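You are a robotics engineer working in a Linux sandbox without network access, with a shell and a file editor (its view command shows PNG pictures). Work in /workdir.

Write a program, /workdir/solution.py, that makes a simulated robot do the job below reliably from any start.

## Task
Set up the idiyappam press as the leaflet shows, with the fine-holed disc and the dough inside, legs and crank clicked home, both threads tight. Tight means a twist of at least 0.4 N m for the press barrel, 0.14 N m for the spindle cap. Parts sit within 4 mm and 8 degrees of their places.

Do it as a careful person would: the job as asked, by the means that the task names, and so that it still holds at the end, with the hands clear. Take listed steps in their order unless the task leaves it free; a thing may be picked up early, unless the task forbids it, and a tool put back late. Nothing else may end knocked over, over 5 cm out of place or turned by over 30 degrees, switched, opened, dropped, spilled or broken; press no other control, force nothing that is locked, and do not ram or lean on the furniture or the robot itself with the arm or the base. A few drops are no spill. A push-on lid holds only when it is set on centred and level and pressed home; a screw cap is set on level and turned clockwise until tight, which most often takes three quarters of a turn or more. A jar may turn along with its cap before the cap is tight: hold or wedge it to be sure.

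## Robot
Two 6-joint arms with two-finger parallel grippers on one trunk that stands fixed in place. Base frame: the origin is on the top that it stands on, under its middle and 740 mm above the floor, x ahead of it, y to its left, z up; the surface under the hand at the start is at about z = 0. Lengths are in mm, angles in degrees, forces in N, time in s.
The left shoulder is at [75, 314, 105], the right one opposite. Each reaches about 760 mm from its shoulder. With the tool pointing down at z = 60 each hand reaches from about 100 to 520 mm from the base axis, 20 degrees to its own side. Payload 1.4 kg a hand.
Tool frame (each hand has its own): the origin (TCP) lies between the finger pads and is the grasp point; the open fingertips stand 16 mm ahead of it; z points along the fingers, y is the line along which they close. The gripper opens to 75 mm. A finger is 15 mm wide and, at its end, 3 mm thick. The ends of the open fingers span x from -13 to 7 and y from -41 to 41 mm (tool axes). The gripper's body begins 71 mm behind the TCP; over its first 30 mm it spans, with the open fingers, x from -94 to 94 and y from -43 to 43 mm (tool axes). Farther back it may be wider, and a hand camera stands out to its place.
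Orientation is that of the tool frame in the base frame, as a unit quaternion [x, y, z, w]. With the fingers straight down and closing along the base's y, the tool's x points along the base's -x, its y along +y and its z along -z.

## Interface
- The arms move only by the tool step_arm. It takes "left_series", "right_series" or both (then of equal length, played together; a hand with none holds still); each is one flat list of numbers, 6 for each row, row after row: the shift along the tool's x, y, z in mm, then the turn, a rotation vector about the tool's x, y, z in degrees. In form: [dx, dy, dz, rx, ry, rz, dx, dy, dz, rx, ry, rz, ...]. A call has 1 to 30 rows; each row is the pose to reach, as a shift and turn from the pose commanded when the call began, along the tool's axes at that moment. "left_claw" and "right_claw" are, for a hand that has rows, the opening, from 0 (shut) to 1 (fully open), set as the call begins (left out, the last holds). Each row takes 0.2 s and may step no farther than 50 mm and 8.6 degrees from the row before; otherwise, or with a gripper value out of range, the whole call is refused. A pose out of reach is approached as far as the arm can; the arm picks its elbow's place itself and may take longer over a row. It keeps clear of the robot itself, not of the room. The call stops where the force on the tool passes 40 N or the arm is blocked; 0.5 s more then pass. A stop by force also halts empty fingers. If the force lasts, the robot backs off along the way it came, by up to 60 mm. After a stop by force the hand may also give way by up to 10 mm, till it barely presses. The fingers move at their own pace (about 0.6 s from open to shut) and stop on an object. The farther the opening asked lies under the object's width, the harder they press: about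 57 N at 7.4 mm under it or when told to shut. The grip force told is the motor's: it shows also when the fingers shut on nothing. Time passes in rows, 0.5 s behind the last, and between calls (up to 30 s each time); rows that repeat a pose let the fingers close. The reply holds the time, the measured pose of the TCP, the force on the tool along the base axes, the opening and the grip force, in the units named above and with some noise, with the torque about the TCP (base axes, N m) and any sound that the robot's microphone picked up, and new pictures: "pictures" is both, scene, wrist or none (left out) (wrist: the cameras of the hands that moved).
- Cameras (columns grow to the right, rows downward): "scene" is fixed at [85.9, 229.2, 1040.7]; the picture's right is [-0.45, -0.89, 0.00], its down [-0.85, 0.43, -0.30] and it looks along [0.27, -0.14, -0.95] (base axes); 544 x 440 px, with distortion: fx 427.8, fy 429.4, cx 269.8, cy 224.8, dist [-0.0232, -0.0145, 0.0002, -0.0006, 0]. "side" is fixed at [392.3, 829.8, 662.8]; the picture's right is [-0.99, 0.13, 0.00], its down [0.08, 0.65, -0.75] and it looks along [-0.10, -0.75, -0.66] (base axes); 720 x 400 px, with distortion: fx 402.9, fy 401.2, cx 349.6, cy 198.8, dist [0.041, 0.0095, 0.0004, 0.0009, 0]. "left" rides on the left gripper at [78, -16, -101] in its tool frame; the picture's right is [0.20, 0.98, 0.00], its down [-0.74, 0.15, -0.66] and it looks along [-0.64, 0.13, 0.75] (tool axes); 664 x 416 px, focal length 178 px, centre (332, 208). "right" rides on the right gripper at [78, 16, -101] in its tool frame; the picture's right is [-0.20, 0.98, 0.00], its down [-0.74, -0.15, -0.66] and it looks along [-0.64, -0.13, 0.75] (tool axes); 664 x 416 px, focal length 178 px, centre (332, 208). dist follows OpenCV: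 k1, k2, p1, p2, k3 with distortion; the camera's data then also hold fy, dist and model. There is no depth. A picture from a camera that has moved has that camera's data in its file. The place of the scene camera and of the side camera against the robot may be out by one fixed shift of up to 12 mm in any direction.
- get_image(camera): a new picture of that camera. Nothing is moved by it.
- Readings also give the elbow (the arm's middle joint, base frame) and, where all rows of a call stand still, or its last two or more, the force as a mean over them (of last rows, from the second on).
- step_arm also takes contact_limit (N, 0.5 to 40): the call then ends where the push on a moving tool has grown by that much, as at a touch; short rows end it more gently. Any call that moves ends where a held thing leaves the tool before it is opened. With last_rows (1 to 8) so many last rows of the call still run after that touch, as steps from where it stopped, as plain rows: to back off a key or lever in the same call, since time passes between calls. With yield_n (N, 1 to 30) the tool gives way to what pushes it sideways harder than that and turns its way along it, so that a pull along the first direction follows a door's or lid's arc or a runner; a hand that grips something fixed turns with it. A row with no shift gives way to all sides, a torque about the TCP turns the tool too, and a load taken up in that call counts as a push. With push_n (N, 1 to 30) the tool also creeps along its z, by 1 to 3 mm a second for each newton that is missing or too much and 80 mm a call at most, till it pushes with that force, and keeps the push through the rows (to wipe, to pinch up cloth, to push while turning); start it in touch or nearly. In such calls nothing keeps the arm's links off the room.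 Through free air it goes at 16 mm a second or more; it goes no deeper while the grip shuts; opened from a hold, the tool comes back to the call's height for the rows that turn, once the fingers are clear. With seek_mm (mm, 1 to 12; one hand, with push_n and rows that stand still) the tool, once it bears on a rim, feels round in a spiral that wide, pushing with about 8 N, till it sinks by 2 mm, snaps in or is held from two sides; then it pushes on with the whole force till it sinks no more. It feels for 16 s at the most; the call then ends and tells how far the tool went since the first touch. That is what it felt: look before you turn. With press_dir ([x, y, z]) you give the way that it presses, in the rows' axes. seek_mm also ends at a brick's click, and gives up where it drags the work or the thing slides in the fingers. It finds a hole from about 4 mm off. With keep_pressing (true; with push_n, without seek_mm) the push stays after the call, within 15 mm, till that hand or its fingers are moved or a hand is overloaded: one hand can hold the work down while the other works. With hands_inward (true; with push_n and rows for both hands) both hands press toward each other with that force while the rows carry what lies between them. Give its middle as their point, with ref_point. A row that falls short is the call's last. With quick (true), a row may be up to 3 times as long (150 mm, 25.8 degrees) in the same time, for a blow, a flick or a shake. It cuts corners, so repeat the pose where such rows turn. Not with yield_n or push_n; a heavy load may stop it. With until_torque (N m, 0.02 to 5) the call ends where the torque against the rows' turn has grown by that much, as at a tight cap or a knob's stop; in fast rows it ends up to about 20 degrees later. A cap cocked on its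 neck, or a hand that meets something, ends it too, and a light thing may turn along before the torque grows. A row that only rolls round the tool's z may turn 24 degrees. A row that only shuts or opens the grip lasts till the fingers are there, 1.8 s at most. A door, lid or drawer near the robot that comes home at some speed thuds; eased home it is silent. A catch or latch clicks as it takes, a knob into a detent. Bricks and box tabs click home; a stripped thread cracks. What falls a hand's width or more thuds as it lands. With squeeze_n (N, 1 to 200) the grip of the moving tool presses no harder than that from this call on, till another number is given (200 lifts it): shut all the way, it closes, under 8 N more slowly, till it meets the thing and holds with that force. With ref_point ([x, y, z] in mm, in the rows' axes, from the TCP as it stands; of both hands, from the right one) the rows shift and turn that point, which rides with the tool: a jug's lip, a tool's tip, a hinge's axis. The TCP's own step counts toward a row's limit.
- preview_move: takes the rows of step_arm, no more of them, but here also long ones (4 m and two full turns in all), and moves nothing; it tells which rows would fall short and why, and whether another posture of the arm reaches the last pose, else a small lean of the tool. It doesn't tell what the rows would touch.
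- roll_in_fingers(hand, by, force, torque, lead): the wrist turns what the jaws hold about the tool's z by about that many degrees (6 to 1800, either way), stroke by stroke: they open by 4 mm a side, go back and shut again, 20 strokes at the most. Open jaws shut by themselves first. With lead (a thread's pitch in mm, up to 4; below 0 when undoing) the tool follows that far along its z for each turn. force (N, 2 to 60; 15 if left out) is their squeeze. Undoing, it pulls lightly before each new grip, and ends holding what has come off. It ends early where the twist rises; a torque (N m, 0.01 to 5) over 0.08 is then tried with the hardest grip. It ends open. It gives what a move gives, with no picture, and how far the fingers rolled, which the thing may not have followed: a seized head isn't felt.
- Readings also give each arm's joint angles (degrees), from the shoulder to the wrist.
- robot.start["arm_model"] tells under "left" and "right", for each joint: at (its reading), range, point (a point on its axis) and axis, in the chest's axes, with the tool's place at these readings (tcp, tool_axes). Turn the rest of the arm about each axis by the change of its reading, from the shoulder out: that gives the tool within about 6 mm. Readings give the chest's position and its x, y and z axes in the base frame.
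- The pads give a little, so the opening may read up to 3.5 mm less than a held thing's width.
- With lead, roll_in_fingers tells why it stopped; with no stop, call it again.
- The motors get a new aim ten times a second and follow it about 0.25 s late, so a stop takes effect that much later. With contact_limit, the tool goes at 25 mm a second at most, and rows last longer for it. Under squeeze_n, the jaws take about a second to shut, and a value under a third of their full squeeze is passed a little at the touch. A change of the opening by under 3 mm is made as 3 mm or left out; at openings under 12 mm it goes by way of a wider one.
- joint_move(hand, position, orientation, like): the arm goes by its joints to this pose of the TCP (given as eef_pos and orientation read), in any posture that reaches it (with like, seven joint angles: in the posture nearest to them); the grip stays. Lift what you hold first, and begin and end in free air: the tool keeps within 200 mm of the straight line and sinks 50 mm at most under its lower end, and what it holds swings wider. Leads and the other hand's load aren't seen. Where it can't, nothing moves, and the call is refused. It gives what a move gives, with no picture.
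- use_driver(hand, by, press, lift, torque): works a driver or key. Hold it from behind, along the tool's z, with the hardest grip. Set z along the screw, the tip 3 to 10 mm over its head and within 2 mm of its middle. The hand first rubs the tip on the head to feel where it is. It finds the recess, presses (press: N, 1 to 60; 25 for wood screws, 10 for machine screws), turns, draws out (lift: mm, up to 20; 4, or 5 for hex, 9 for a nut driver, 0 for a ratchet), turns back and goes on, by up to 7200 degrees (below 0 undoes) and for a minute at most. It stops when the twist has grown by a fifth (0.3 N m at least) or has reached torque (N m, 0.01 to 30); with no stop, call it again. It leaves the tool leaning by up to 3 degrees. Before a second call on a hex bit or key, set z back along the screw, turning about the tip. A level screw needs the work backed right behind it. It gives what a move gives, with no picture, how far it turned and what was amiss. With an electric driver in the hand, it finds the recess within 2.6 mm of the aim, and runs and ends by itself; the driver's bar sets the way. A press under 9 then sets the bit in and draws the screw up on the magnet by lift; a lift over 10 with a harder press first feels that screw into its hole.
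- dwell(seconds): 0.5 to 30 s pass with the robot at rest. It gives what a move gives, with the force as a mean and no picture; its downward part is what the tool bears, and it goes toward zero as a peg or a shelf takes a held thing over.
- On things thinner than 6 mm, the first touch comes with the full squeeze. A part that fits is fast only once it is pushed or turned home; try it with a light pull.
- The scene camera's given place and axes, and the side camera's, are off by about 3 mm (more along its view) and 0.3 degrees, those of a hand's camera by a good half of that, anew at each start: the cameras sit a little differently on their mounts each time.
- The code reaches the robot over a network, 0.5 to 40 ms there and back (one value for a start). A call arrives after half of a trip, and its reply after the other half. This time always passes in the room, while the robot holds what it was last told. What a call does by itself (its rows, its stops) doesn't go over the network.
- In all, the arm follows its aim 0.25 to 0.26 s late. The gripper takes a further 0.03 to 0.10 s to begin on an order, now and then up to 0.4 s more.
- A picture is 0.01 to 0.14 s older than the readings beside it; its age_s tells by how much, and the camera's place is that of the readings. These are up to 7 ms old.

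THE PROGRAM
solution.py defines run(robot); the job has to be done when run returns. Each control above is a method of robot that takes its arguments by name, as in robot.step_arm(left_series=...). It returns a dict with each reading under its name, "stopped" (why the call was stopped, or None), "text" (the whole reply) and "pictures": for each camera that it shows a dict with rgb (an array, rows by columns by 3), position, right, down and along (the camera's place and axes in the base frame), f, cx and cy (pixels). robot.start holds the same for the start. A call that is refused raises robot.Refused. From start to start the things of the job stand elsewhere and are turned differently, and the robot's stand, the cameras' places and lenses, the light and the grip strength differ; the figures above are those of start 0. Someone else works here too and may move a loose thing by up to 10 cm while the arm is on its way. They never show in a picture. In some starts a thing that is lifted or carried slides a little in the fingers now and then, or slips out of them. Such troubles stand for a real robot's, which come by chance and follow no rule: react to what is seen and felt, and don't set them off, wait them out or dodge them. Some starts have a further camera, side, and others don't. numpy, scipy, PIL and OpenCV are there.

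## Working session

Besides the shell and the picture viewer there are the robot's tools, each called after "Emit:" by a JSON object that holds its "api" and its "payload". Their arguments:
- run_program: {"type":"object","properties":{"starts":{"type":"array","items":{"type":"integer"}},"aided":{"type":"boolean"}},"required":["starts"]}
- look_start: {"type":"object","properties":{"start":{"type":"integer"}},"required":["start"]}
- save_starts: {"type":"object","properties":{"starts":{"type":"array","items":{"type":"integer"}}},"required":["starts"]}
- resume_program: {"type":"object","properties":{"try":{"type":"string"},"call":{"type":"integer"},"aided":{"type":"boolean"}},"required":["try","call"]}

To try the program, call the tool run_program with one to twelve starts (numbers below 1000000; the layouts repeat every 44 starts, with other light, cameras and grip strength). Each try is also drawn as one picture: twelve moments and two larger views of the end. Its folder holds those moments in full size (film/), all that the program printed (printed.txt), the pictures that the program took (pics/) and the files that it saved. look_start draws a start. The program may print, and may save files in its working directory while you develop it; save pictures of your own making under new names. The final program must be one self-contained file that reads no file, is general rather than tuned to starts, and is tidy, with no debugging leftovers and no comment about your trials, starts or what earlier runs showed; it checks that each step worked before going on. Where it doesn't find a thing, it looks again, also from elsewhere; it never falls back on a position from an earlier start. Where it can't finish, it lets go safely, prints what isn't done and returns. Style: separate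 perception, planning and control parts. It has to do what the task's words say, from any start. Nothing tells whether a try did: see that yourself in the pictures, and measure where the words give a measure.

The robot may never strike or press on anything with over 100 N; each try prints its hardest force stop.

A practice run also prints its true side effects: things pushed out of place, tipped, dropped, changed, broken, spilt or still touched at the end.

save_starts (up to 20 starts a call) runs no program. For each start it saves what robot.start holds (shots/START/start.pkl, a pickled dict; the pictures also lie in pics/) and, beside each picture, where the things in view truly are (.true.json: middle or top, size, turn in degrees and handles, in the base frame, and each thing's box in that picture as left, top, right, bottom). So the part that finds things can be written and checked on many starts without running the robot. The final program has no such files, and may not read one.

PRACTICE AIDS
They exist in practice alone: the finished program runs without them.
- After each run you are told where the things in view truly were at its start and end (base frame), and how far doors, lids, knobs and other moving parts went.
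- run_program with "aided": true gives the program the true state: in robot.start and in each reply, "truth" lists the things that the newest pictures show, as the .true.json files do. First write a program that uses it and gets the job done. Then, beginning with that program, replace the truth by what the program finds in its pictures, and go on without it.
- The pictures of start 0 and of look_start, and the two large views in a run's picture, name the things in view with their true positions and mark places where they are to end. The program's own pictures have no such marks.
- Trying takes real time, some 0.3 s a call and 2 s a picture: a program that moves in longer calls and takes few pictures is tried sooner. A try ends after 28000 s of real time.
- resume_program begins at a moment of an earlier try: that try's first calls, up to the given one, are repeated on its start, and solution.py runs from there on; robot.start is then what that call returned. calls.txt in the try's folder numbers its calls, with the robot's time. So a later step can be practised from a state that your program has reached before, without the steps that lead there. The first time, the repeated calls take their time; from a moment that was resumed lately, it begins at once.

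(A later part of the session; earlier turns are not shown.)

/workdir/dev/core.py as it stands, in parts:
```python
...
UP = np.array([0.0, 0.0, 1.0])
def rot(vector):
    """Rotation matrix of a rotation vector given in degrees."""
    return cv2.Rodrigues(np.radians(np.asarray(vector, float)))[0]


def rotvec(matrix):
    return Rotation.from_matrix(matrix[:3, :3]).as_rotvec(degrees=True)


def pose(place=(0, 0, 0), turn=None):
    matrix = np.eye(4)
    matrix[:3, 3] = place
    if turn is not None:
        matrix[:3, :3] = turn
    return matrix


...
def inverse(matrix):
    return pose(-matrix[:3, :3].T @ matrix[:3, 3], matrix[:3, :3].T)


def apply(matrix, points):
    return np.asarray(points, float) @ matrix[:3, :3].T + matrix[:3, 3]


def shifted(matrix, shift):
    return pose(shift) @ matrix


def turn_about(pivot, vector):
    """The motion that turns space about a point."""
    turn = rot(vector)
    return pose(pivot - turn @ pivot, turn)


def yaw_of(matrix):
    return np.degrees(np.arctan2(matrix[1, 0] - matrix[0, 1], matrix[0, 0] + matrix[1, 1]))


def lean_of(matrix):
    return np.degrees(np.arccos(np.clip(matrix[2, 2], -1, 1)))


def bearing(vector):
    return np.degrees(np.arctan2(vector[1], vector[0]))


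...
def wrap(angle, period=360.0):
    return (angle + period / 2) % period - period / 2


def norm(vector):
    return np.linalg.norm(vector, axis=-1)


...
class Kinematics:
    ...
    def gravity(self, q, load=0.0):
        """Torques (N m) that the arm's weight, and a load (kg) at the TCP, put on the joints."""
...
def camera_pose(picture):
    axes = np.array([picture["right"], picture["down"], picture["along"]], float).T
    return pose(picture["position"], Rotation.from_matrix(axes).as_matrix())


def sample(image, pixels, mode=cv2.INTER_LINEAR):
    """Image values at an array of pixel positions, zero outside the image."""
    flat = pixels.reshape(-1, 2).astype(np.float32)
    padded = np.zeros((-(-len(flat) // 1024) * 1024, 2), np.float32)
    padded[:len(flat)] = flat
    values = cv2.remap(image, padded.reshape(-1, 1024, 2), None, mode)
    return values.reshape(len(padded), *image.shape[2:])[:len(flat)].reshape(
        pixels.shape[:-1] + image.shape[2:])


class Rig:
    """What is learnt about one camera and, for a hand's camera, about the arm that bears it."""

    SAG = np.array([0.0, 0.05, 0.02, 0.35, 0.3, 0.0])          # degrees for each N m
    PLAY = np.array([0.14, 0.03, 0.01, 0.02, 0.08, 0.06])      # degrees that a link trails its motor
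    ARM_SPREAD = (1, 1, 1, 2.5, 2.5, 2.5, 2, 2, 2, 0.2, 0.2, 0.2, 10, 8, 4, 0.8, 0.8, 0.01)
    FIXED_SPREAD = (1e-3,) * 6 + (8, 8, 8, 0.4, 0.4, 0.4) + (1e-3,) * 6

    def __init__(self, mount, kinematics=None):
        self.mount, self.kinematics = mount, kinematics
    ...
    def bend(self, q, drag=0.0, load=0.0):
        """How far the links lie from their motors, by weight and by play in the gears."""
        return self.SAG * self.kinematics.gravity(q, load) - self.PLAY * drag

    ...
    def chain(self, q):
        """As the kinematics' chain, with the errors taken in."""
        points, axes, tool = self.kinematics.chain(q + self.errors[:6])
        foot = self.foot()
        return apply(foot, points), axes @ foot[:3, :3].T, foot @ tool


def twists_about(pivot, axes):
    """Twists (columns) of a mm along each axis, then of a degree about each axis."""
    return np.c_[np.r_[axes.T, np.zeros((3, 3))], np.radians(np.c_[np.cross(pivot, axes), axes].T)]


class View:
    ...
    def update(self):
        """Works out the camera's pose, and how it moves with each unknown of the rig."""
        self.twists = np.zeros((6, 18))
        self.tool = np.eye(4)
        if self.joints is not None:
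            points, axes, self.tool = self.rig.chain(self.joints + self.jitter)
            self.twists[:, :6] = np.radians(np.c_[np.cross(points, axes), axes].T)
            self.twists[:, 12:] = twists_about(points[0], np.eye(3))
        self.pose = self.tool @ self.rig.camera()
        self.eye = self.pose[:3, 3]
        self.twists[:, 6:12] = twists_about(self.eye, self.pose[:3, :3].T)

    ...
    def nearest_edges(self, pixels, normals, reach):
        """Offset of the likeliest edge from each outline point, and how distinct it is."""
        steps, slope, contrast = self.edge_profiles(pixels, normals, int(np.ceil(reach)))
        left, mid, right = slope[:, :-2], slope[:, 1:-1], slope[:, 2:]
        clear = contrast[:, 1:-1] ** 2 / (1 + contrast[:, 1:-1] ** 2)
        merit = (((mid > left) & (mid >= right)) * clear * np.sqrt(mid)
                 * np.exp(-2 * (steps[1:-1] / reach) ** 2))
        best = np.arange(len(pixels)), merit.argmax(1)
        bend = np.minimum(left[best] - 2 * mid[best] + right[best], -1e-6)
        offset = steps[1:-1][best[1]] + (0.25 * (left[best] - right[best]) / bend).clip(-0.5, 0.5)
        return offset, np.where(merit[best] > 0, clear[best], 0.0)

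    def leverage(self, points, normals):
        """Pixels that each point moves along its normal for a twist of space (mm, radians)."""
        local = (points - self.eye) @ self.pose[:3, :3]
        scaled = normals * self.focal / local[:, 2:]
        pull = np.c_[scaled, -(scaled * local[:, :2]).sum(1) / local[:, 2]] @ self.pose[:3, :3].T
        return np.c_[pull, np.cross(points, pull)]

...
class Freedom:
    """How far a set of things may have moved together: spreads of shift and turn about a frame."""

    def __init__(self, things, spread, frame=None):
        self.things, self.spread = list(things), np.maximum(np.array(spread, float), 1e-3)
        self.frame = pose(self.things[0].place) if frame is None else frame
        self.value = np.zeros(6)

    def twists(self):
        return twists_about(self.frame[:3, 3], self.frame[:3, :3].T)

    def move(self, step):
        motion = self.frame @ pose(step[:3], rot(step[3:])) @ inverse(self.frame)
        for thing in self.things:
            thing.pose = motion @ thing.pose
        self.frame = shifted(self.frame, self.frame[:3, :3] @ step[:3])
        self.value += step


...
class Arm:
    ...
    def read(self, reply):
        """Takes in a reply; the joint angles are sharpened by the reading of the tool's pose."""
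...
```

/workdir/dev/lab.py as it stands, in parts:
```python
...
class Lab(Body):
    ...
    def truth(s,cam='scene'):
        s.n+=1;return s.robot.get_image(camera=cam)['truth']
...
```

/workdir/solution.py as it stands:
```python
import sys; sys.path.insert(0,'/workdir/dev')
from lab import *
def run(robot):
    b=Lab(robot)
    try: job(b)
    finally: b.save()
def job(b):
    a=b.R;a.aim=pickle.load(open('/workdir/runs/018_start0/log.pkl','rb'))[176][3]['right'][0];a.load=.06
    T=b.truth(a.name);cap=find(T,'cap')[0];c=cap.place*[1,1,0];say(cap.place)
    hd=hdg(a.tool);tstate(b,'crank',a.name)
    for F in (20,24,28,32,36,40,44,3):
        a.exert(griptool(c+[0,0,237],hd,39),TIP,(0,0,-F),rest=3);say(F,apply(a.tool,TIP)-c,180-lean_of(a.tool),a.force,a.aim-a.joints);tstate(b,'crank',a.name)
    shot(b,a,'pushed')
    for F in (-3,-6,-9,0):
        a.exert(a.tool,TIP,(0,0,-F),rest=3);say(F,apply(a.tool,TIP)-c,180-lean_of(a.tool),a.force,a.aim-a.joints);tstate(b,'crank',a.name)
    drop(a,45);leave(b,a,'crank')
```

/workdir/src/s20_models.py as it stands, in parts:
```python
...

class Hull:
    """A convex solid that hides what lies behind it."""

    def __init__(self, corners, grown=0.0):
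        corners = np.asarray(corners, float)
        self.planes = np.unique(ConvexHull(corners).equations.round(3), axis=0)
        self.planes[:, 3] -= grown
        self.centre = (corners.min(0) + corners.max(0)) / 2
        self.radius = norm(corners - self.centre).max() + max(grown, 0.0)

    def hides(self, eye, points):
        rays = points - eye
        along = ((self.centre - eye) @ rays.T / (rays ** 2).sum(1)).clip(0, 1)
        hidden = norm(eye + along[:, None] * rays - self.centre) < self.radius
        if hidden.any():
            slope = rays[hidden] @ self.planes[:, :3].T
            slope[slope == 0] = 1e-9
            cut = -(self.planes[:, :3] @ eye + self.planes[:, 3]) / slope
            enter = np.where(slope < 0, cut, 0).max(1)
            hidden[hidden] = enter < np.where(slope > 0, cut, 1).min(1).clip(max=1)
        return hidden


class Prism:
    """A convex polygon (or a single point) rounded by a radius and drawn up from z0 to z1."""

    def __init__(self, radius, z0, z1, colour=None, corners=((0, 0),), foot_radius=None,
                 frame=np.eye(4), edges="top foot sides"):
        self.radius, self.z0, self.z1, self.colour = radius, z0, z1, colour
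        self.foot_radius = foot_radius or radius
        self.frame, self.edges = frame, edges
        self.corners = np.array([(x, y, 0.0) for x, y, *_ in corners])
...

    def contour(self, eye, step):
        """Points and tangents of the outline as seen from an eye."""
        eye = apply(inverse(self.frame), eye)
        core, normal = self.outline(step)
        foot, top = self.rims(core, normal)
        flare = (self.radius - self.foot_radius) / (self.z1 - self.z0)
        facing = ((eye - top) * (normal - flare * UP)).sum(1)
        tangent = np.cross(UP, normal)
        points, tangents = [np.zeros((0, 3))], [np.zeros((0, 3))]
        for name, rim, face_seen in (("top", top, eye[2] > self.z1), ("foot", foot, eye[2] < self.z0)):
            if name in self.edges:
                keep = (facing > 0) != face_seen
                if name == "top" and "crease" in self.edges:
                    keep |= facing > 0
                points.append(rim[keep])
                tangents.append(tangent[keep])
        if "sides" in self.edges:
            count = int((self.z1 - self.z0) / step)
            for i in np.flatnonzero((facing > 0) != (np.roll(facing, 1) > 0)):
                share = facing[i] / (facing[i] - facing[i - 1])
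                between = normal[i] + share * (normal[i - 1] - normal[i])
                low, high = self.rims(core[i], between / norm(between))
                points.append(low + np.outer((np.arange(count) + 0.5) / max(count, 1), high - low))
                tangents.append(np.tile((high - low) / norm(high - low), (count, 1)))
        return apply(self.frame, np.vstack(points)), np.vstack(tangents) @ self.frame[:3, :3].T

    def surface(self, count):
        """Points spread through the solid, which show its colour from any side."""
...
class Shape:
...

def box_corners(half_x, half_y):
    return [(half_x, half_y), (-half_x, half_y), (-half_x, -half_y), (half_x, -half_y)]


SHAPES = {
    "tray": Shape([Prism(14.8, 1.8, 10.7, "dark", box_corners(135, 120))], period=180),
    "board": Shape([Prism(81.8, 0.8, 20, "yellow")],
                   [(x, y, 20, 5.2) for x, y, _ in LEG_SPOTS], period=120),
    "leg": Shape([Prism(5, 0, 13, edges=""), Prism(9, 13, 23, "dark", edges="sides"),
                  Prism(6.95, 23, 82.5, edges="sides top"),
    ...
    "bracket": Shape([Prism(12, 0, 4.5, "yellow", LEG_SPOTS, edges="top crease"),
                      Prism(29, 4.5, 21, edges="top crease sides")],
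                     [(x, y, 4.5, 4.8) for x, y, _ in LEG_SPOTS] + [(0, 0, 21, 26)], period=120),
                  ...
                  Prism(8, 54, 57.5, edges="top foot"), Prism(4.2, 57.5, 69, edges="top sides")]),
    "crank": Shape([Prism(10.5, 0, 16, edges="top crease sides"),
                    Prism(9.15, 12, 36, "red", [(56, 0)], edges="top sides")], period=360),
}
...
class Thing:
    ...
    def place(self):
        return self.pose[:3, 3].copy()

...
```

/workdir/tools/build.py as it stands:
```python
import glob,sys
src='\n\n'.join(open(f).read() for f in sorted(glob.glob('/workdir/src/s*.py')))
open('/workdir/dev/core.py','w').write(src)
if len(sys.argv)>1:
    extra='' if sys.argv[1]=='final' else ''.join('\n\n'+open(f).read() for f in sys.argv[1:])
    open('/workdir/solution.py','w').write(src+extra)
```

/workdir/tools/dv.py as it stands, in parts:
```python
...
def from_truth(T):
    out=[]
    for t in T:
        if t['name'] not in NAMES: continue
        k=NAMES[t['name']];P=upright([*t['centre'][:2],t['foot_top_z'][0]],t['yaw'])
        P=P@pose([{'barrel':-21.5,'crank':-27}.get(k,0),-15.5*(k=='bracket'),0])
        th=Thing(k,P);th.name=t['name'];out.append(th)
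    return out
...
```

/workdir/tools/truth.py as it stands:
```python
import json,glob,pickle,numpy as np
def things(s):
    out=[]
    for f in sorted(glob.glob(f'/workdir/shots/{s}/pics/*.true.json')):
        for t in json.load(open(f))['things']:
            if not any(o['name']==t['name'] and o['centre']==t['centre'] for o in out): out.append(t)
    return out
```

View /workdir/tmp/a.png

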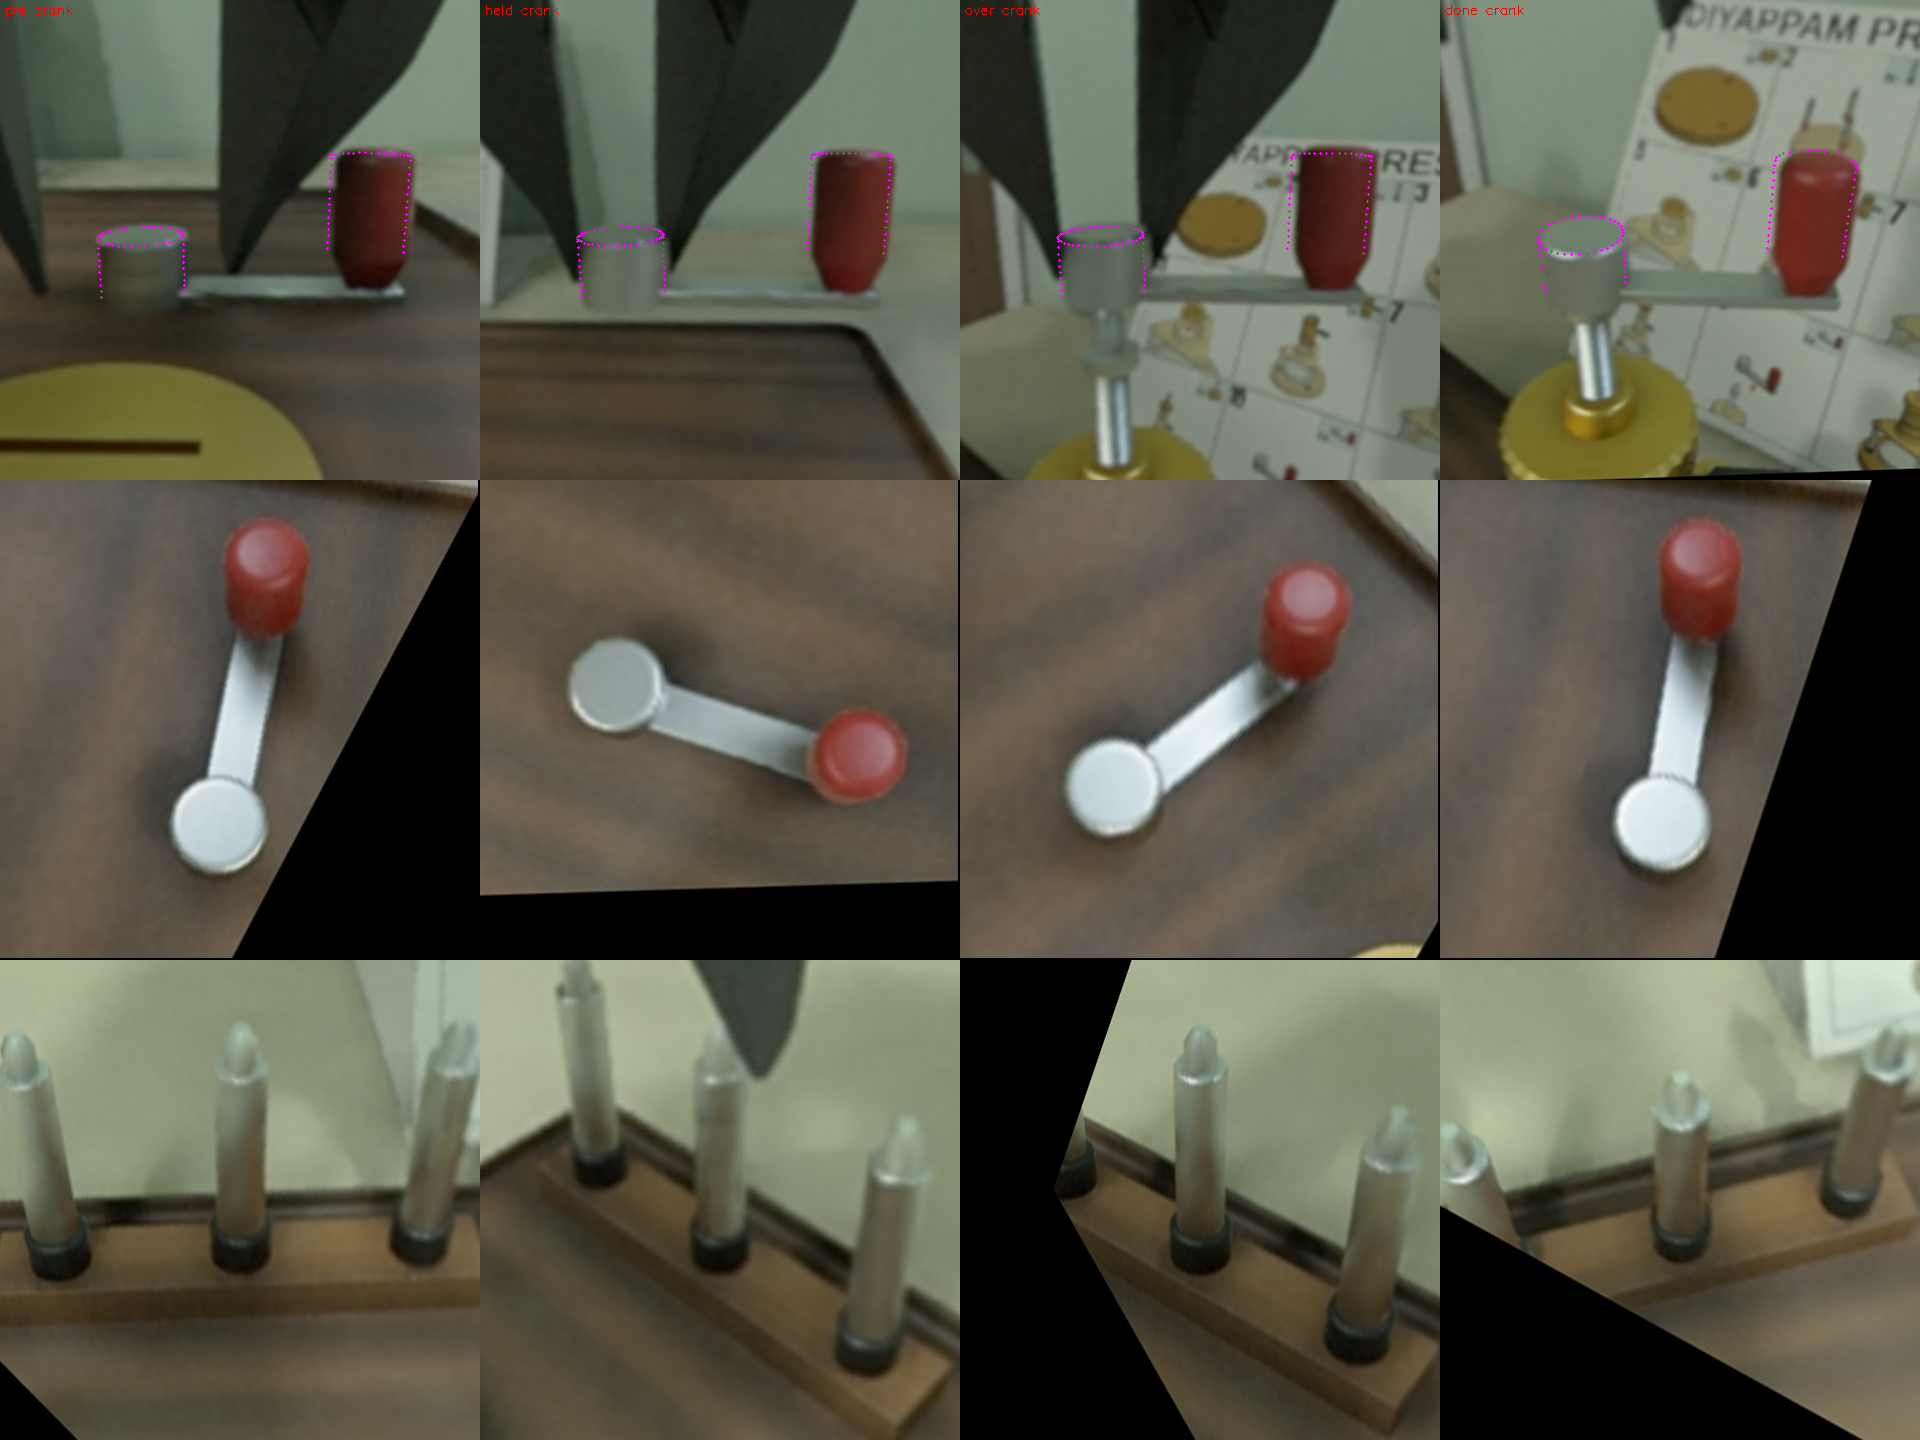

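```bash
cd /workdir; export OMP_NUM_THREADS=1; python - <<'E'
import re
p='src/s20_models.py';s=open(p).read()
old=s[s.index('class Hull:'):s.index('class Prism:')]
new='''class Hull:
    """A convex solid that hides what lies behind it and stands in the way."""

    def __init__(self, corners, grown=0.0):
        self.corners = np.asarray(corners, float)
        self.planes = np.unique(ConvexHull(self.corners).equations.round(3), axis=0)
        self.planes[:, 3] -= grown
        self.centre = (self.corners.min(0) + self.corners.max(0)) / 2
        self.radius = norm(self.corners - self.centre).max() + max(grown, 0.0)

    def hides(self, eye, points):
        rays = points - eye
        along = ((self.centre - eye) @ rays.T / (rays ** 2).sum(1)).clip(0, 1)
        hidden = norm(eye + along[:, None] * rays - self.centre) < self.radius
        if hidden.any():
            slope = rays[hidden] @ self.planes[:, :3].T
            slope[slope == 0] = 1e-9
            cut = -(self.planes[:, :3] @ eye + self.planes[:, 3]) / slope
            enter = np.where(slope < 0, cut, 0).max(1)
            hidden[hidden] = enter < np.where(slope > 0, cut, 1).min(1).clip(max=1)
        return hidden

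    def distance(self, points):
        """How far the points lie outside at the least; below zero inside."""
        return (points @ self.planes[:, :3].T + self.planes[:, 3]).max(-1)


'''
s=s.replace(old,new)
old=s[s.index('    def contour(self, eye, step):\n        parts'):s.index('def box_corners')]
new='''    def contour(self, eye, step):
        """Points and tangents of the outline that an eye sees, and the feature each belongs to."""
        parts = [solid.contour(eye, step) for solid in self.solids]
        for x, y, z, radius in self.holes:
            if eye[2] > z + 0.1 * np.hypot(eye[0] - x, eye[1] - y):
                count = max(int(2 * np.pi * radius / step), 20)
                angles = np.arange(count) * 2 * np.pi / count
                normal = np.c_[np.cos(angles), np.sin(angles), 0 * angles]
                parts.append((normal * radius + (x, y, z), np.cross(UP, normal)))
        source = np.repeat(np.arange(len(parts)), [len(points) for points, _ in parts])
        points, tangents = (np.vstack(arrays) for arrays in zip(*parts))
        seen = ~np.any([solid.hull.hides(eye, points) for solid in self.solids], axis=0)
        return points[seen], tangents[seen], source[seen]

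    def core(self):
        """The part of the shape that is round about the axis of its first round solid."""
        round_ones = [s for s in self.solids if len(s.corners) == 1 and s.frame[2, 2] == 1]
        axis = round_ones[0].corners[0]
        return Shape([solid for solid in round_ones if norm(solid.corners[0] - axis) < 1],
                     [hole for hole in self.holes if norm(hole[:2] - axis[:2]) < 1]), axis


'''
s=s.replace(old,new)
s=s.replace('''Prism(9, 13, 23, "dark", edges="sides")''','''Prism(9, 13, 23, "black", edges="sides")''')
s=s.replace('''Prism(29, 4.5, 21, edges="top crease sides")''','''Prism(29, 4.5, 21, "yellow", edges="top crease sides")''')
s=s.replace('''    "crank": Shape([Prism(10.5, 0, 16, edges="top crease sides"),
                    Prism(9.15, 12, 36, "red", [(56, 0)], edges="top sides")], period=360),''','''    "crank": Shape([Prism(9.15, 12, 36, "red", [(56, 0)], edges="top sides"),
                    Prism(10.5, 0, 16, "pale", edges="top crease sides"),
                    Prism(5.5, 0, 3, None, [(10, 0), (56, 0)], edges="top")], period=360),''')
open(p,'w').write(s)
E
cat > src/s30_vision.py <<'E'
# ======================================================================================
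# Perception: pictures, and the fitting of the models' outlines to them
# ======================================================================================

def camera_pose(picture):
    axes = np.array([picture["right"], picture["down"], picture["along"]], float).T
    return pose(picture["position"], Rotation.from_matrix(axes).as_matrix())


def sample(image, pixels, mode=cv2.INTER_LINEAR):
    """Image values at an array of pixel positions, zero outside the image."""
    flat = pixels.reshape(-1, 2).astype(np.float32)
    padded = np.zeros((-(-len(flat) // 1024) * 1024, 2), np.float32)
    padded[:len(flat)] = flat
    values = cv2.remap(image, padded.reshape(-1, 1024, 2), None, mode)
    return values.reshape(len(padded), *image.shape[2:])[:len(flat)].reshape(
        pixels.shape[:-1] + image.shape[2:])


def tints(rgb):
    """Brightness, yellowness and redness, as logarithms."""
    red, green, blue = np.moveaxis(np.log(rgb + 4), -1, 0)
    return np.stack([(red + green) / 2, (red + green) / 2 - blue, red - green], -1)


def thinned(source, count):
    """A mask that keeps no more than so many evenly spread points of each feature."""
    sizes = np.unique(source, return_counts=True)[1]
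    return np.concatenate([(np.arange(n) + 0.5) % (n / min(n, count)) < 1 for n in sizes] + [[]]) > 0


class Rig:
    """What is learnt about one camera and, for a hand's camera, about the arm that bears it."""

    SAG = np.array([0.0, 0.05, 0.02, 0.35, 0.3, 0.0])          # degrees for each N m
    PLAY = np.array([0.14, 0.03, 0.01, 0.02, 0.08, 0.06])      # degrees that a link trails its motor
    ARM_SPREAD = (1, 1, 1, 2.5, 2.5, 2.5, 2, 2, 2, 0.2, 0.2, 0.2, 10, 8, 4, 0.8, 0.8, 0.01)
    FIXED_SPREAD = (1e-3,) * 6 + (8, 8, 8, 0.4, 0.4, 0.4) + (1e-3,) * 6

    def __init__(self, mount, kinematics=None):
        self.mount, self.kinematics = mount, kinematics
        self.errors = np.zeros(18)     # joint zeros; shift and turn of the camera; of the arm's foot
        self.spread = np.array(self.ARM_SPREAD if kinematics else self.FIXED_SPREAD, float)
        self.table_tints = None

    def bend(self, q, drag=0.0, load=0.0):
        """How far the links lie from their motors, by weight and by play in the gears."""
        return self.SAG * self.kinematics.gravity(q, load) - self.PLAY * drag

    def foot(self):
        return shifted(turn_about(self.kinematics.base, self.errors[15:]), self.errors[12:15])

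    def camera(self):
        return self.mount @ pose(self.errors[6:9], rot(self.errors[9:12]))

    def chain(self, q):
        """As the kinematics' chain, with the errors taken in."""
        points, axes, tool = self.kinematics.chain(q + self.errors[:6])
        foot = self.foot()
        return apply(foot, points), axes @ foot[:3, :3].T, foot @ tool

    def learn_table(self, views, points):
        """Takes the brighter half of what shows at these points as the table's colour."""
        found = np.vstack([tints(sample(view.image, view.project(points))[view.visible(points)])
                           for view in views])
        self.table_tints = np.median(found[found[:, 0] >= np.median(found[:, 0])], axis=0)


def twists_about(pivot, axes):
    """Twists (columns) of a mm along each axis, then of a degree about each axis."""
    return np.c_[np.r_[axes.T, np.zeros((3, 3))], np.radians(np.c_[np.cross(pivot, axes), axes].T)]


class View:
    """One picture with the pose of its camera and the parts of the hand that stood in its way."""

    DIRECTIONS = 8

    def __init__(self, picture, rig, joints=None, own_hulls=()):
        self.rig, self.joints, self.own_hulls = rig, joints, list(own_hulls)
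        self.jitter = np.zeros(6)
        self.image = cv2.GaussianBlur(picture["rgb"].astype(np.float32), (0, 0), 0.6)
        self.size = np.array(self.image.shape[1::-1])
        self.focal = np.array([picture["f"], picture.get("fy", picture["f"])])
        self.centre = np.array([picture["cx"], picture["cy"]]) - 0.5
        self.dist = picture.get("dist")
        self.maps = {}
        self.update()

    def update(self):
        """Works out the camera's pose, and how it moves with each unknown of the rig."""
        self.twists = np.zeros((6, 18))
        self.tool = np.eye(4)
        if self.joints is not None:
            points, axes, self.tool = self.rig.chain(self.joints + self.jitter)
            self.twists[:, :6] = np.radians(np.c_[np.cross(points, axes), axes].T)
            self.twists[:, 12:] = twists_about(points[0], np.eye(3))
        self.pose = self.tool @ self.rig.camera()
        self.eye = self.pose[:3, 3]
        self.twists[:, 6:12] = twists_about(self.eye, self.pose[:3, :3].T)

    def project(self, points):
        local = (points - self.eye) @ self.pose[:3, :3]
        flat = local[..., :2] / np.maximum(local[..., 2:], 1e-3)
        if self.dist is not None:
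            k1, k2, p1, p2, k3 = self.dist
            x, y = np.moveaxis(flat.clip(-1.2, 1.2), -1, 0)
            r2 = x * x + y * y
            gain = 1 + r2 * (k1 + r2 * (k2 + r2 * k3))
            flat = np.stack([x * gain + 2 * p1 * x * y + p2 * (r2 + 2 * x * x),
                             y * gain + 2 * p2 * x * y + p1 * (r2 + 2 * y * y)], -1)
        return flat.clip(-50, 50) * self.focal + self.centre

    def inside(self, pixels, border=4):
        return ((pixels > border) & (pixels < self.size - 1 - border)).all(-1)

    def visible(self, points, things=()):
        """Which points lie in the picture and are hidden by neither the hand nor the things."""
        seen = self.inside(self.project(points))
        hulls = [(hull, self.tool @ frame) for hull, frame in self.own_hulls]
        for hull, frame in hulls + [item for thing in things for item in thing.hulls()]:
            if seen.any():
                back = inverse(frame)
                seen[seen] = ~hull.hides(apply(back, self.eye), apply(back, points[seen]))
        return seen

    def outline(self, shape, frame):
        """The outline of a shape at a pose as this camera would see it, in the shape's frame."""
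        eye = apply(inverse(frame), self.eye)
        return shape.contour(eye, max(2.0 * norm(eye) / self.focal[0], 1.2))

    def contour(self, thing, things, count=70):
        """Points and tangents of the outline of a thing that nothing hides, in its own frame."""
        points, tangents, source = self.outline(thing.shape, thing.pose)
        keep = np.flatnonzero(self.visible(apply(thing.pose, points), set(things) - {thing}))
        keep = keep[thinned(source[keep], count)]
        return points[keep], tangents[keep]

    def normals(self, points, tangents):
        pixels = self.project(points)
        along = self.project(points + 0.5 * tangents) - pixels
        along /= np.maximum(norm(along), 1e-9)[..., None]
        return pixels, along[..., ::-1] * (1, -1)

    def nearest_edges(self, pixels, normals, reach):
        """Offset of the likeliest edge from each outline point, and how distinct it is."""
        steps = np.arange(-2 * np.ceil(reach) - 2, 2 * np.ceil(reach) + 3) / 2
        line = pixels[:, None] + steps[:, None] * normals[:, None]
        side = 0.8 * normals[:, None, ::-1] * (1, -1)
        colours = sum(sample(self.image, line + k * side, cv2.INTER_CUBIC) for k in (-1, 0, 1)) / 3
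        slope = norm(colours[:, 2:] - colours[:, :-2])
        slope[~(self.inside(line[:, 2:], 1) & self.inside(line[:, :-2], 1))] = 0
        left, mid, right = slope[:, :-2], slope[:, 1:-1], slope[:, 2:]
        clear = self.distinctness(mid, colours[:, 2:-2])
        merit = (((mid > left) & (mid >= right)) * clear * np.sqrt(mid)
                 * np.exp(-2 * (steps[2:-2] / reach) ** 2))
        best = np.arange(len(pixels)), merit.argmax(1)
        bend = np.minimum(left[best] - 2 * mid[best] + right[best], -1e-6)
        offset = steps[2:-2][best[1]] + (0.25 * (left[best] - right[best]) / bend).clip(-0.5, 0.5)
        return offset, np.where(merit[best] > 0, clear[best], 0.0)

    @staticmethod
    def distinctness(slope, colours):
        return slope ** 2 / (slope ** 2 + (0.035 * norm(colours) + 3.0) ** 2)

    def leverage(self, points, normals):
        """Pixels that each point moves along its normal for a twist of space (mm, radians)."""
        local = (points - self.eye) @ self.pose[:3, :3]
        scaled = normals * self.focal / local[:, 2:]
        pull = np.c_[scaled, -(scaled * local[:, :2]).sum(1) / local[:, 2]] @ self.pose[:3, :3].T
        return np.c_[pull, np.cross(points, pull)]

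    def map(self, name):
        """A picture of bytes: the evidence of a colour, or where the hand leaves the sight open."""
        if name not in self.maps:
            values = self.open_sight() if name == "open" else self.evidence(name)
            self.maps[name] = (255 * values).astype(np.uint8)
        return self.maps[name]

    def open_sight(self):
        grid = np.mgrid[4:self.size[1]:8, 4:self.size[0]:8][::-1].reshape(2, -1).T
        rays = np.c_[(grid - self.centre) / self.focal, np.ones(len(grid))]
        points = apply(self.pose, 400 * rays)
        seen = self.visible(points) | ~self.inside(self.project(points))
        seen = seen.reshape(len(range(4, self.size[1], 8)), -1).astype(np.uint8)
        return cv2.resize(seen, tuple(self.size), interpolation=cv2.INTER_NEAREST)

    def evidence(self, colour):
        bright, yellow, red = np.moveaxis(tints(self.image) - self.rig.table_tints, -1, 0)
        brass = (yellow + 0.4 * np.minimum(bright, 0) - 0.18) / 0.08
        margin = {"yellow": np.minimum(brass, (0.65 - red) / 0.1),
                  "pale": np.minimum((0.2 - yellow) / 0.06, (bright + 0.85) / 0.15),
                  "dark": np.minimum((-0.6 - bright) / 0.15, -brass),
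                  "black": (-1.7 - bright) / 0.2, "red": (red - 0.6) / 0.1}[colour]
        return 0.5 + 0.5 * np.tanh(margin / 2)

    def edge_maps(self, slack):
        """For each direction, how distinct an edge lies within slack pixels."""
        if slack not in self.maps:
            across, down = (cv2.Sobel(self.image, -1, *order, scale=0.125) for order in ((1, 0), (0, 1)))
            xx, yy, xy = (across ** 2).sum(-1), (down ** 2).sum(-1), (across * down).sum(-1)
            slope, twice = np.sqrt(xx + yy), np.arctan2(2 * xy, xx - yy)
            ridge = slope >= 0.8 * cv2.dilate(slope, np.ones((3, 3)))
            clear = 255 * self.distinctness(slope, self.image) * ridge
            disc = cv2.getStructuringElement(cv2.MORPH_ELLIPSE, (2 * slack + 1,) * 2)
            self.maps[slack] = np.array([
                cv2.dilate((clear * np.cos(twice - angle).clip(0) ** 2).astype(np.uint8), disc)
                for angle in np.arange(self.DIRECTIONS, dtype=np.float32) * 2 * np.pi / self.DIRECTIONS])
        return self.maps[slack]

    def look_up(self, maps, channels, points):
        """Values (0 to 1) of a stack of maps where points show, and whether they do."""
        pixels = self.project(points)
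        u, v = np.moveaxis(pixels.round().astype(int).clip(0, self.size - 1), -1, 0)
        seen = self.inside(pixels) & (self.map("open")[v, u] > 0)
        return maps[channels, v, u] * seen / 255, seen


class Freedom:
    """How far a set of things may have moved together: spreads of shift and turn about a frame."""

    def __init__(self, things, spread, frame=None):
        self.things, self.spread = list(things), np.maximum(np.array(spread, float), 1e-3)
        self.frame = pose(self.things[0].place) if frame is None else frame
        self.value = np.zeros(6)

    def twists(self):
        return twists_about(self.frame[:3, 3], self.frame[:3, :3].T)

    def move(self, step):
        motion = self.frame @ pose(step[:3], rot(step[3:])) @ inverse(self.frame)
        for thing in self.things:
            thing.pose = motion @ thing.pose
        self.frame = shifted(self.frame, self.frame[:3, :3] @ step[:3])
        self.value += step


def on_table(thing, shift, yaw, rise=0.0):
    turns = thing.shape.period or lean_of(thing.pose) > 10
    return Freedom([thing], (shift, shift, rise, 0, 0, yaw if turns else 0))


JITTER = np.array([0.10, 0.06, 0.06, 0.10, 0.10, 0.10])        # joint errors that no model explains


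def fit(views, things, freedoms, reaches=(3, 2, 1.5), rigs=(), others=(), jitter=0.0):
    """Moves things and, if asked, the views and the rigs' errors till outlines lie on the edges.

    Reaches are the search ranges in pixels of the successive rounds; others only hide things.
    """
    loose = views if jitter else []
    spreads = ([free.spread for free in freedoms] + [JITTER * jitter] * len(loose)
               + [rig.spread for rig in rigs])
    bounds = np.cumsum([0] + [len(spread) for spread in spreads])
    slot = {owner: np.arange(bounds[i], bounds[i + 1])
            for i, owner in enumerate([*freedoms, *loose, *rigs])}
    prior = np.concatenate(spreads) ** -2.0
    for reach in reaches:
        pairs = [(view, thing, *view.contour(thing, [*things, *others]))
                 for view in views for thing in things]
        for _ in range(3):
            value = np.concatenate([free.value for free in freedoms] + [view.jitter for view in loose]
                                   + [rig.errors for rig in rigs])
            matrix, gradient = np.diag(prior), -prior * value
            for view, thing, points, tangents in pairs:
                blocks = [(free, free.twists()) for free in freedoms if thing in free.things]
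                blocks += [(view, -view.twists[:, :6])] * (view in loose)
                blocks += [(view.rig, -view.twists)] * (view.rig in rigs)
                if len(points) < 6 or not blocks:
                    continue
                points = apply(thing.pose, points)
                pixels, normals = view.normals(points, tangents @ thing.pose[:3, :3].T)
                offset, clear = view.nearest_edges(pixels, normals, reach)
                weight = clear / (1 + (offset / (0.35 * reach)) ** 2)
                weight *= min(1.0, 40 / len(points)) / (0.3 * reach) ** 2
                rows = view.leverage(points, normals) @ np.hstack([twists for _, twists in blocks])
                index = np.concatenate([slot[owner] for owner, _ in blocks])
                matrix[np.ix_(index, index)] += rows.T @ (rows * weight[:, None])
                gradient[index] += rows.T @ (weight * offset)
            step = np.linalg.solve(matrix, gradient)
            for free in freedoms:
                free.move(step[slot[free]])
            for rig in rigs:
                rig.errors += step[slot[rig]]
            for view in loose:
                view.jitter += step[slot[view]]
            for view in views:
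                view.update()


def match(views, thing, others=()):
    """How well the pictures bear a thing out, from 0 to 1: by its outline and by its colours."""
    edges, colours = [np.zeros(6)], []
    for view in views:
        points, tangents = view.contour(thing, others)
        if len(points) >= 8:
            pixels, normals = view.normals(apply(thing.pose, points), tangents @ thing.pose[:3, :3].T)
            offset, clear = view.nearest_edges(pixels, normals, 1.5)
            edges.append(clear * np.exp(-0.5 * (offset / 0.7) ** 2))
        for solid in thing.shape.solids:
            if solid.colour:
                points = apply(thing.pose, solid.surface(16))
                seen = view.visible(points, set(others) - {thing})
                colours.append(sample(view.map(solid.colour), view.project(points))[seen] / 255)
    colours = np.concatenate(colours)
    return float(np.concatenate(edges).mean() * (0.3 + 0.7 * (colours.sum() + 1) / (len(colours) + 2)))
E
cat > src/s40_search.py <<'E'
# ======================================================================================
# Perception: searching the table for things
# ======================================================================================

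WORK_AREA = np.array([(140.0, -620.0), (560.0, 640.0)])


def grid(area, step):
    (x0, y0), (x1, y1) = area
    return np.mgrid[x0:x1:step, y0:y1:step, 0:1].reshape(3, -1).T


def around(place, radius):
    return np.array([place[:2] - radius, place[:2] + radius])


def likeness(views, shape, turn, places, slack):
    """A quick measure of how well a shape shows at each of some places that lie close together."""
    frame = pose(places.mean(0), turn)
    sums, counts = np.zeros((2, 2, len(places)))
    for view in views:
        if not view.inside(view.project(frame[:3, 3]), -60):
            continue
        points, tangents, source = view.outline(shape, frame)
        keep = thinned(source, 48 // len(set(source)))
        points, tangents = points[keep] @ turn.T, tangents[keep] @ turn.T
        normals = view.normals(points + frame[:3, 3], tangents)[1]
        directions = np.rint(bearing(normals.T) / 180 * View.DIRECTIONS).astype(int) % View.DIRECTIONS
        probes = [(0, view.edge_maps(slack), directions, points)]
        probes += [(1, view.map(solid.colour)[None], 0, solid.surface(8) @ turn.T)
                   for solid in shape.solids if solid.colour]
        for cue, maps, channels, offsets in probes:
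            values, seen = view.look_up(maps, channels, places[:, None] + offsets)
            sums[cue] += values.mean(1)
            counts[cue] += seen.mean(1)
    edges, colours = sums / (counts + 0.3)
    return edges * (0.3 + 0.7 * colours)


def scan(views, shape, turns, places, slack, count):
    """The poses at which a shape shows best, no two of them at the same spot."""
    cells = np.unique((places[:, :2] - places[0, :2]) // 110 @ (1, 100), return_inverse=True)[1]
    scores = np.zeros((len(turns), len(places)))
    for (i, turn), cell in itertools.product(enumerate(turns), range(cells.max() + 1)):
        scores[i, cells == cell] = likeness(views, shape, turn, places[cells == cell], slack)
    poses = []
    for _ in range(count):
        i, j = np.unravel_index(scores.argmax(), scores.shape)
        poses.append(pose(places[j], turns[i]))
        scores[:, norm(places - places[j]) < 15] = 0
    return poses


def yaws(period, step):
    return [rot([0, 0, yaw]) for yaw in np.arange(0, period or 1, step)]


def vacant(places, things):
    """The places that lie in none of the things."""
    for thing in things:
        for hull, frame in thing.hulls():
            local = apply(inverse(frame), places) * (1, 1, 0) + hull.centre * UP
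            places = places[hull.distance(local) > 3]
    return places


def standing(views, kind, area, height, others, count):
    """Things of a kind that may stand upright in an area, with how well each matches, best first."""
    shape = SHAPES[kind]
    core, axis = shape.core()
    places = vacant(grid(area, 4.0) + height * UP, others) - axis
    found = []
    for spot in scan(views, core, yaws(0, 1), places, 1, count):
        poses = [turn_about(apply(spot, axis), rotvec(turn)) @ spot for turn in yaws(shape.period, 6)]
        best = max(poses, key=lambda p: likeness(views, shape, p[:3, :3], p[None, :3, 3], 1)[0])
        thing = Thing(kind, best)
        fit(views, [thing], [on_table(thing, 4, 6)], (3, 2), others=others)
        found.append((match(views, thing, others), thing))
    return sorted(found, key=lambda entry: -entry[0])


def find_trays(views):
    """The two trays, left one first."""
    places = grid(WORK_AREA + [(90, 110), (-90, -110)], 10.0)
    trays = []
    for _ in range(2):
        tray = Thing("tray", scan(views, SHAPES["tray"], yaws(180, 5), places, 3, 1)[0])
        fit(views, [tray], [on_table(tray, 10, 5)], (5, 3, 2))
        trays.append(tray)
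        places = places[norm(places - tray.place) > 260]
    return sorted(trays, key=lambda tray: -tray.place[1])
E
python tools/build.py; cat > tmp/l.py <<'E'
import sys; sys.path.insert(0,'/workdir/tools')
from dv import *
import truth
for s in range(20):
    p=pickle.load(open(f'shots/{s}/start.pkl','rb'))['pictures']['scene']
    v=View(p,Rig(camera_pose(p)));T=from_truth(truth.things(s));t0=time.time()
    v.rig.learn_table([v],grid(WORK_AREA,20.))
    trays=find_trays([v]);t1=time.time();B=standing([v],'board',WORK_AREA,0,[],3)
    out=[]
    for t in trays+[B[0][1]]:
        o=min([o for o in T if o.kind==t.kind],key=lambda o:norm(o.place-t.place))
        out+=[(t.place-o.place)[:2].round(0),round(wrap(yaw_of(t.pose)-yaw_of(o.pose),t.shape.period),1),round(match([v],t),2),'|']
    print(s,*out,[round(b[0],2) for b in B],round(t1-t0,1),round(time.time()-t1,1))
E
python tmp/l.py
```

```text
0 [ 5. -2.] -0.3 0.6 | [ 3. -2.] 0.1 0.59 | [ 3. -2.] -0.4 0.72 | [0.72, 0.36, 0.24] 4.7 0.4
1 [-2.  0.] -0.1 0.59 | [-3.  3.] -0.5 0.47 | [-3.  1.] 0.0 0.73 | [0.73, 0.42, 0.33] 4.9 0.4
2 [-13.   2.] 0.6 0.73 | [-10.   3.] -0.1 0.58 | [-12.   2.] 0.6 0.71 | [0.71, 0.3, 0.28] 4.5 0.4
3 [1. 4.] 0.5 0.45 | [140.  16.] 1.1 0.22 | [1. 5.] 0.1 0.71 | [0.71, 0.28, 0.24] 4.9 0.3
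4 [ 7. 80.] 0.9 0.25 | [-3. -5.] -0.3 0.54 | [-3. -6.] -0.5 0.63 | [0.63, 0.28, 0.26] 4.4 0.3
5 [122. 278.] -88.0 0.18 | [13.  3.] 0.2 0.69 | [12.  2.] 0.1 0.69 | [0.69, 0.32, 0.24] 4.2 0.3
6 [  0. -12.] 0.0 0.43 | [  4. -11.] 0.3 0.59 | [  2. -11.] 0.5 0.67 | [0.67, 0.28, 0.16] 4.3 0.3
7 [-7.  5.] 0.4 0.68 | [-5.  5.] -0.0 0.65 | [-6.  5.] -0.3 0.75 | [0.75, 0.37, 0.29] 4.4 0.3
8 [ 6. -4.] -0.3 0.44 | [  4. -34.] -0.3 0.45 | [ 4. -4.] 0.2 0.72 | [0.72, 0.27, 0.25] 4.4 0.3
9 [ 1. -8.] 2.8 0.34 | [49.  3.] -70.4 0.3 | [-2. -5.] 0.4 0.76 | [0.76, 0.29, 0.17] 3.7 0.3
10 [11. -7.] -0.0 0.67 | [ 23. -23.] 89.4 0.43 | [ 9. -6.] -0.1 0.72 | [0.72, 0.38, 0.29] 4.3 0.4
11 [-9. -1.] -0.2 0.51 | [-7.  1.] 0.1 0.55 | [-9. -0.] 0.1 0.72 | [0.72, 0.28, 0.23] 4.8 0.3
12 [6. 0.] -0.1 0.68 | [  5. -13.] -0.1 0.39 | [5. 1.] 0.2 0.53 | [0.53, 0.26, 0.26] 4.3 0.3
13 [ 5. -1.] 0.4 0.63 | [50. 16.] -89.5 0.33 | [ 4. -1.] 0.5 0.73 | [0.73, 0.32, 0.28] 4.3 0.4
14 [10.  4.] 1.8 0.24 | [7. 7.] 0.2 0.5 | [7. 6.] -0.0 0.72 | [0.72, 0.33, 0.24] 4.5 0.4
15 [-5.  4.] 0.4 0.41 | [-6.  3.] -0.4 0.57 | [-7.  3.] -0.1 0.75 | [0.75, 0.37, 0.34] 4.4 0.4
16 [0. 8.] 0.1 0.54 | [-18.   5.] -77.9 0.17 | [0. 9.] 0.7 0.75 | [0.75, 0.22, 0.21] 5.0 0.3
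17 [-8.  0.] -0.5 0.63 | [-8.  2.] -0.6 0.59 | [-8.  2.] -0.3 0.76 | [0.76, 0.36, 0.26] 4.5 0.3
18 [-10.  -4.] -0.1 0.49 | [-8. -1.] 0.3 0.49 | [-10.  -2.] 0.2 0.68 | [0.68, 0.38, 0.24] 4.5 0.4
19 [ 9. -6.] -1.7 0.31 | [23.  9.] -90.0 0.37 | [ 4. -3.] -0.6 0.66 | [0.66, 0.32, 0.31] 3.8 0.3
```

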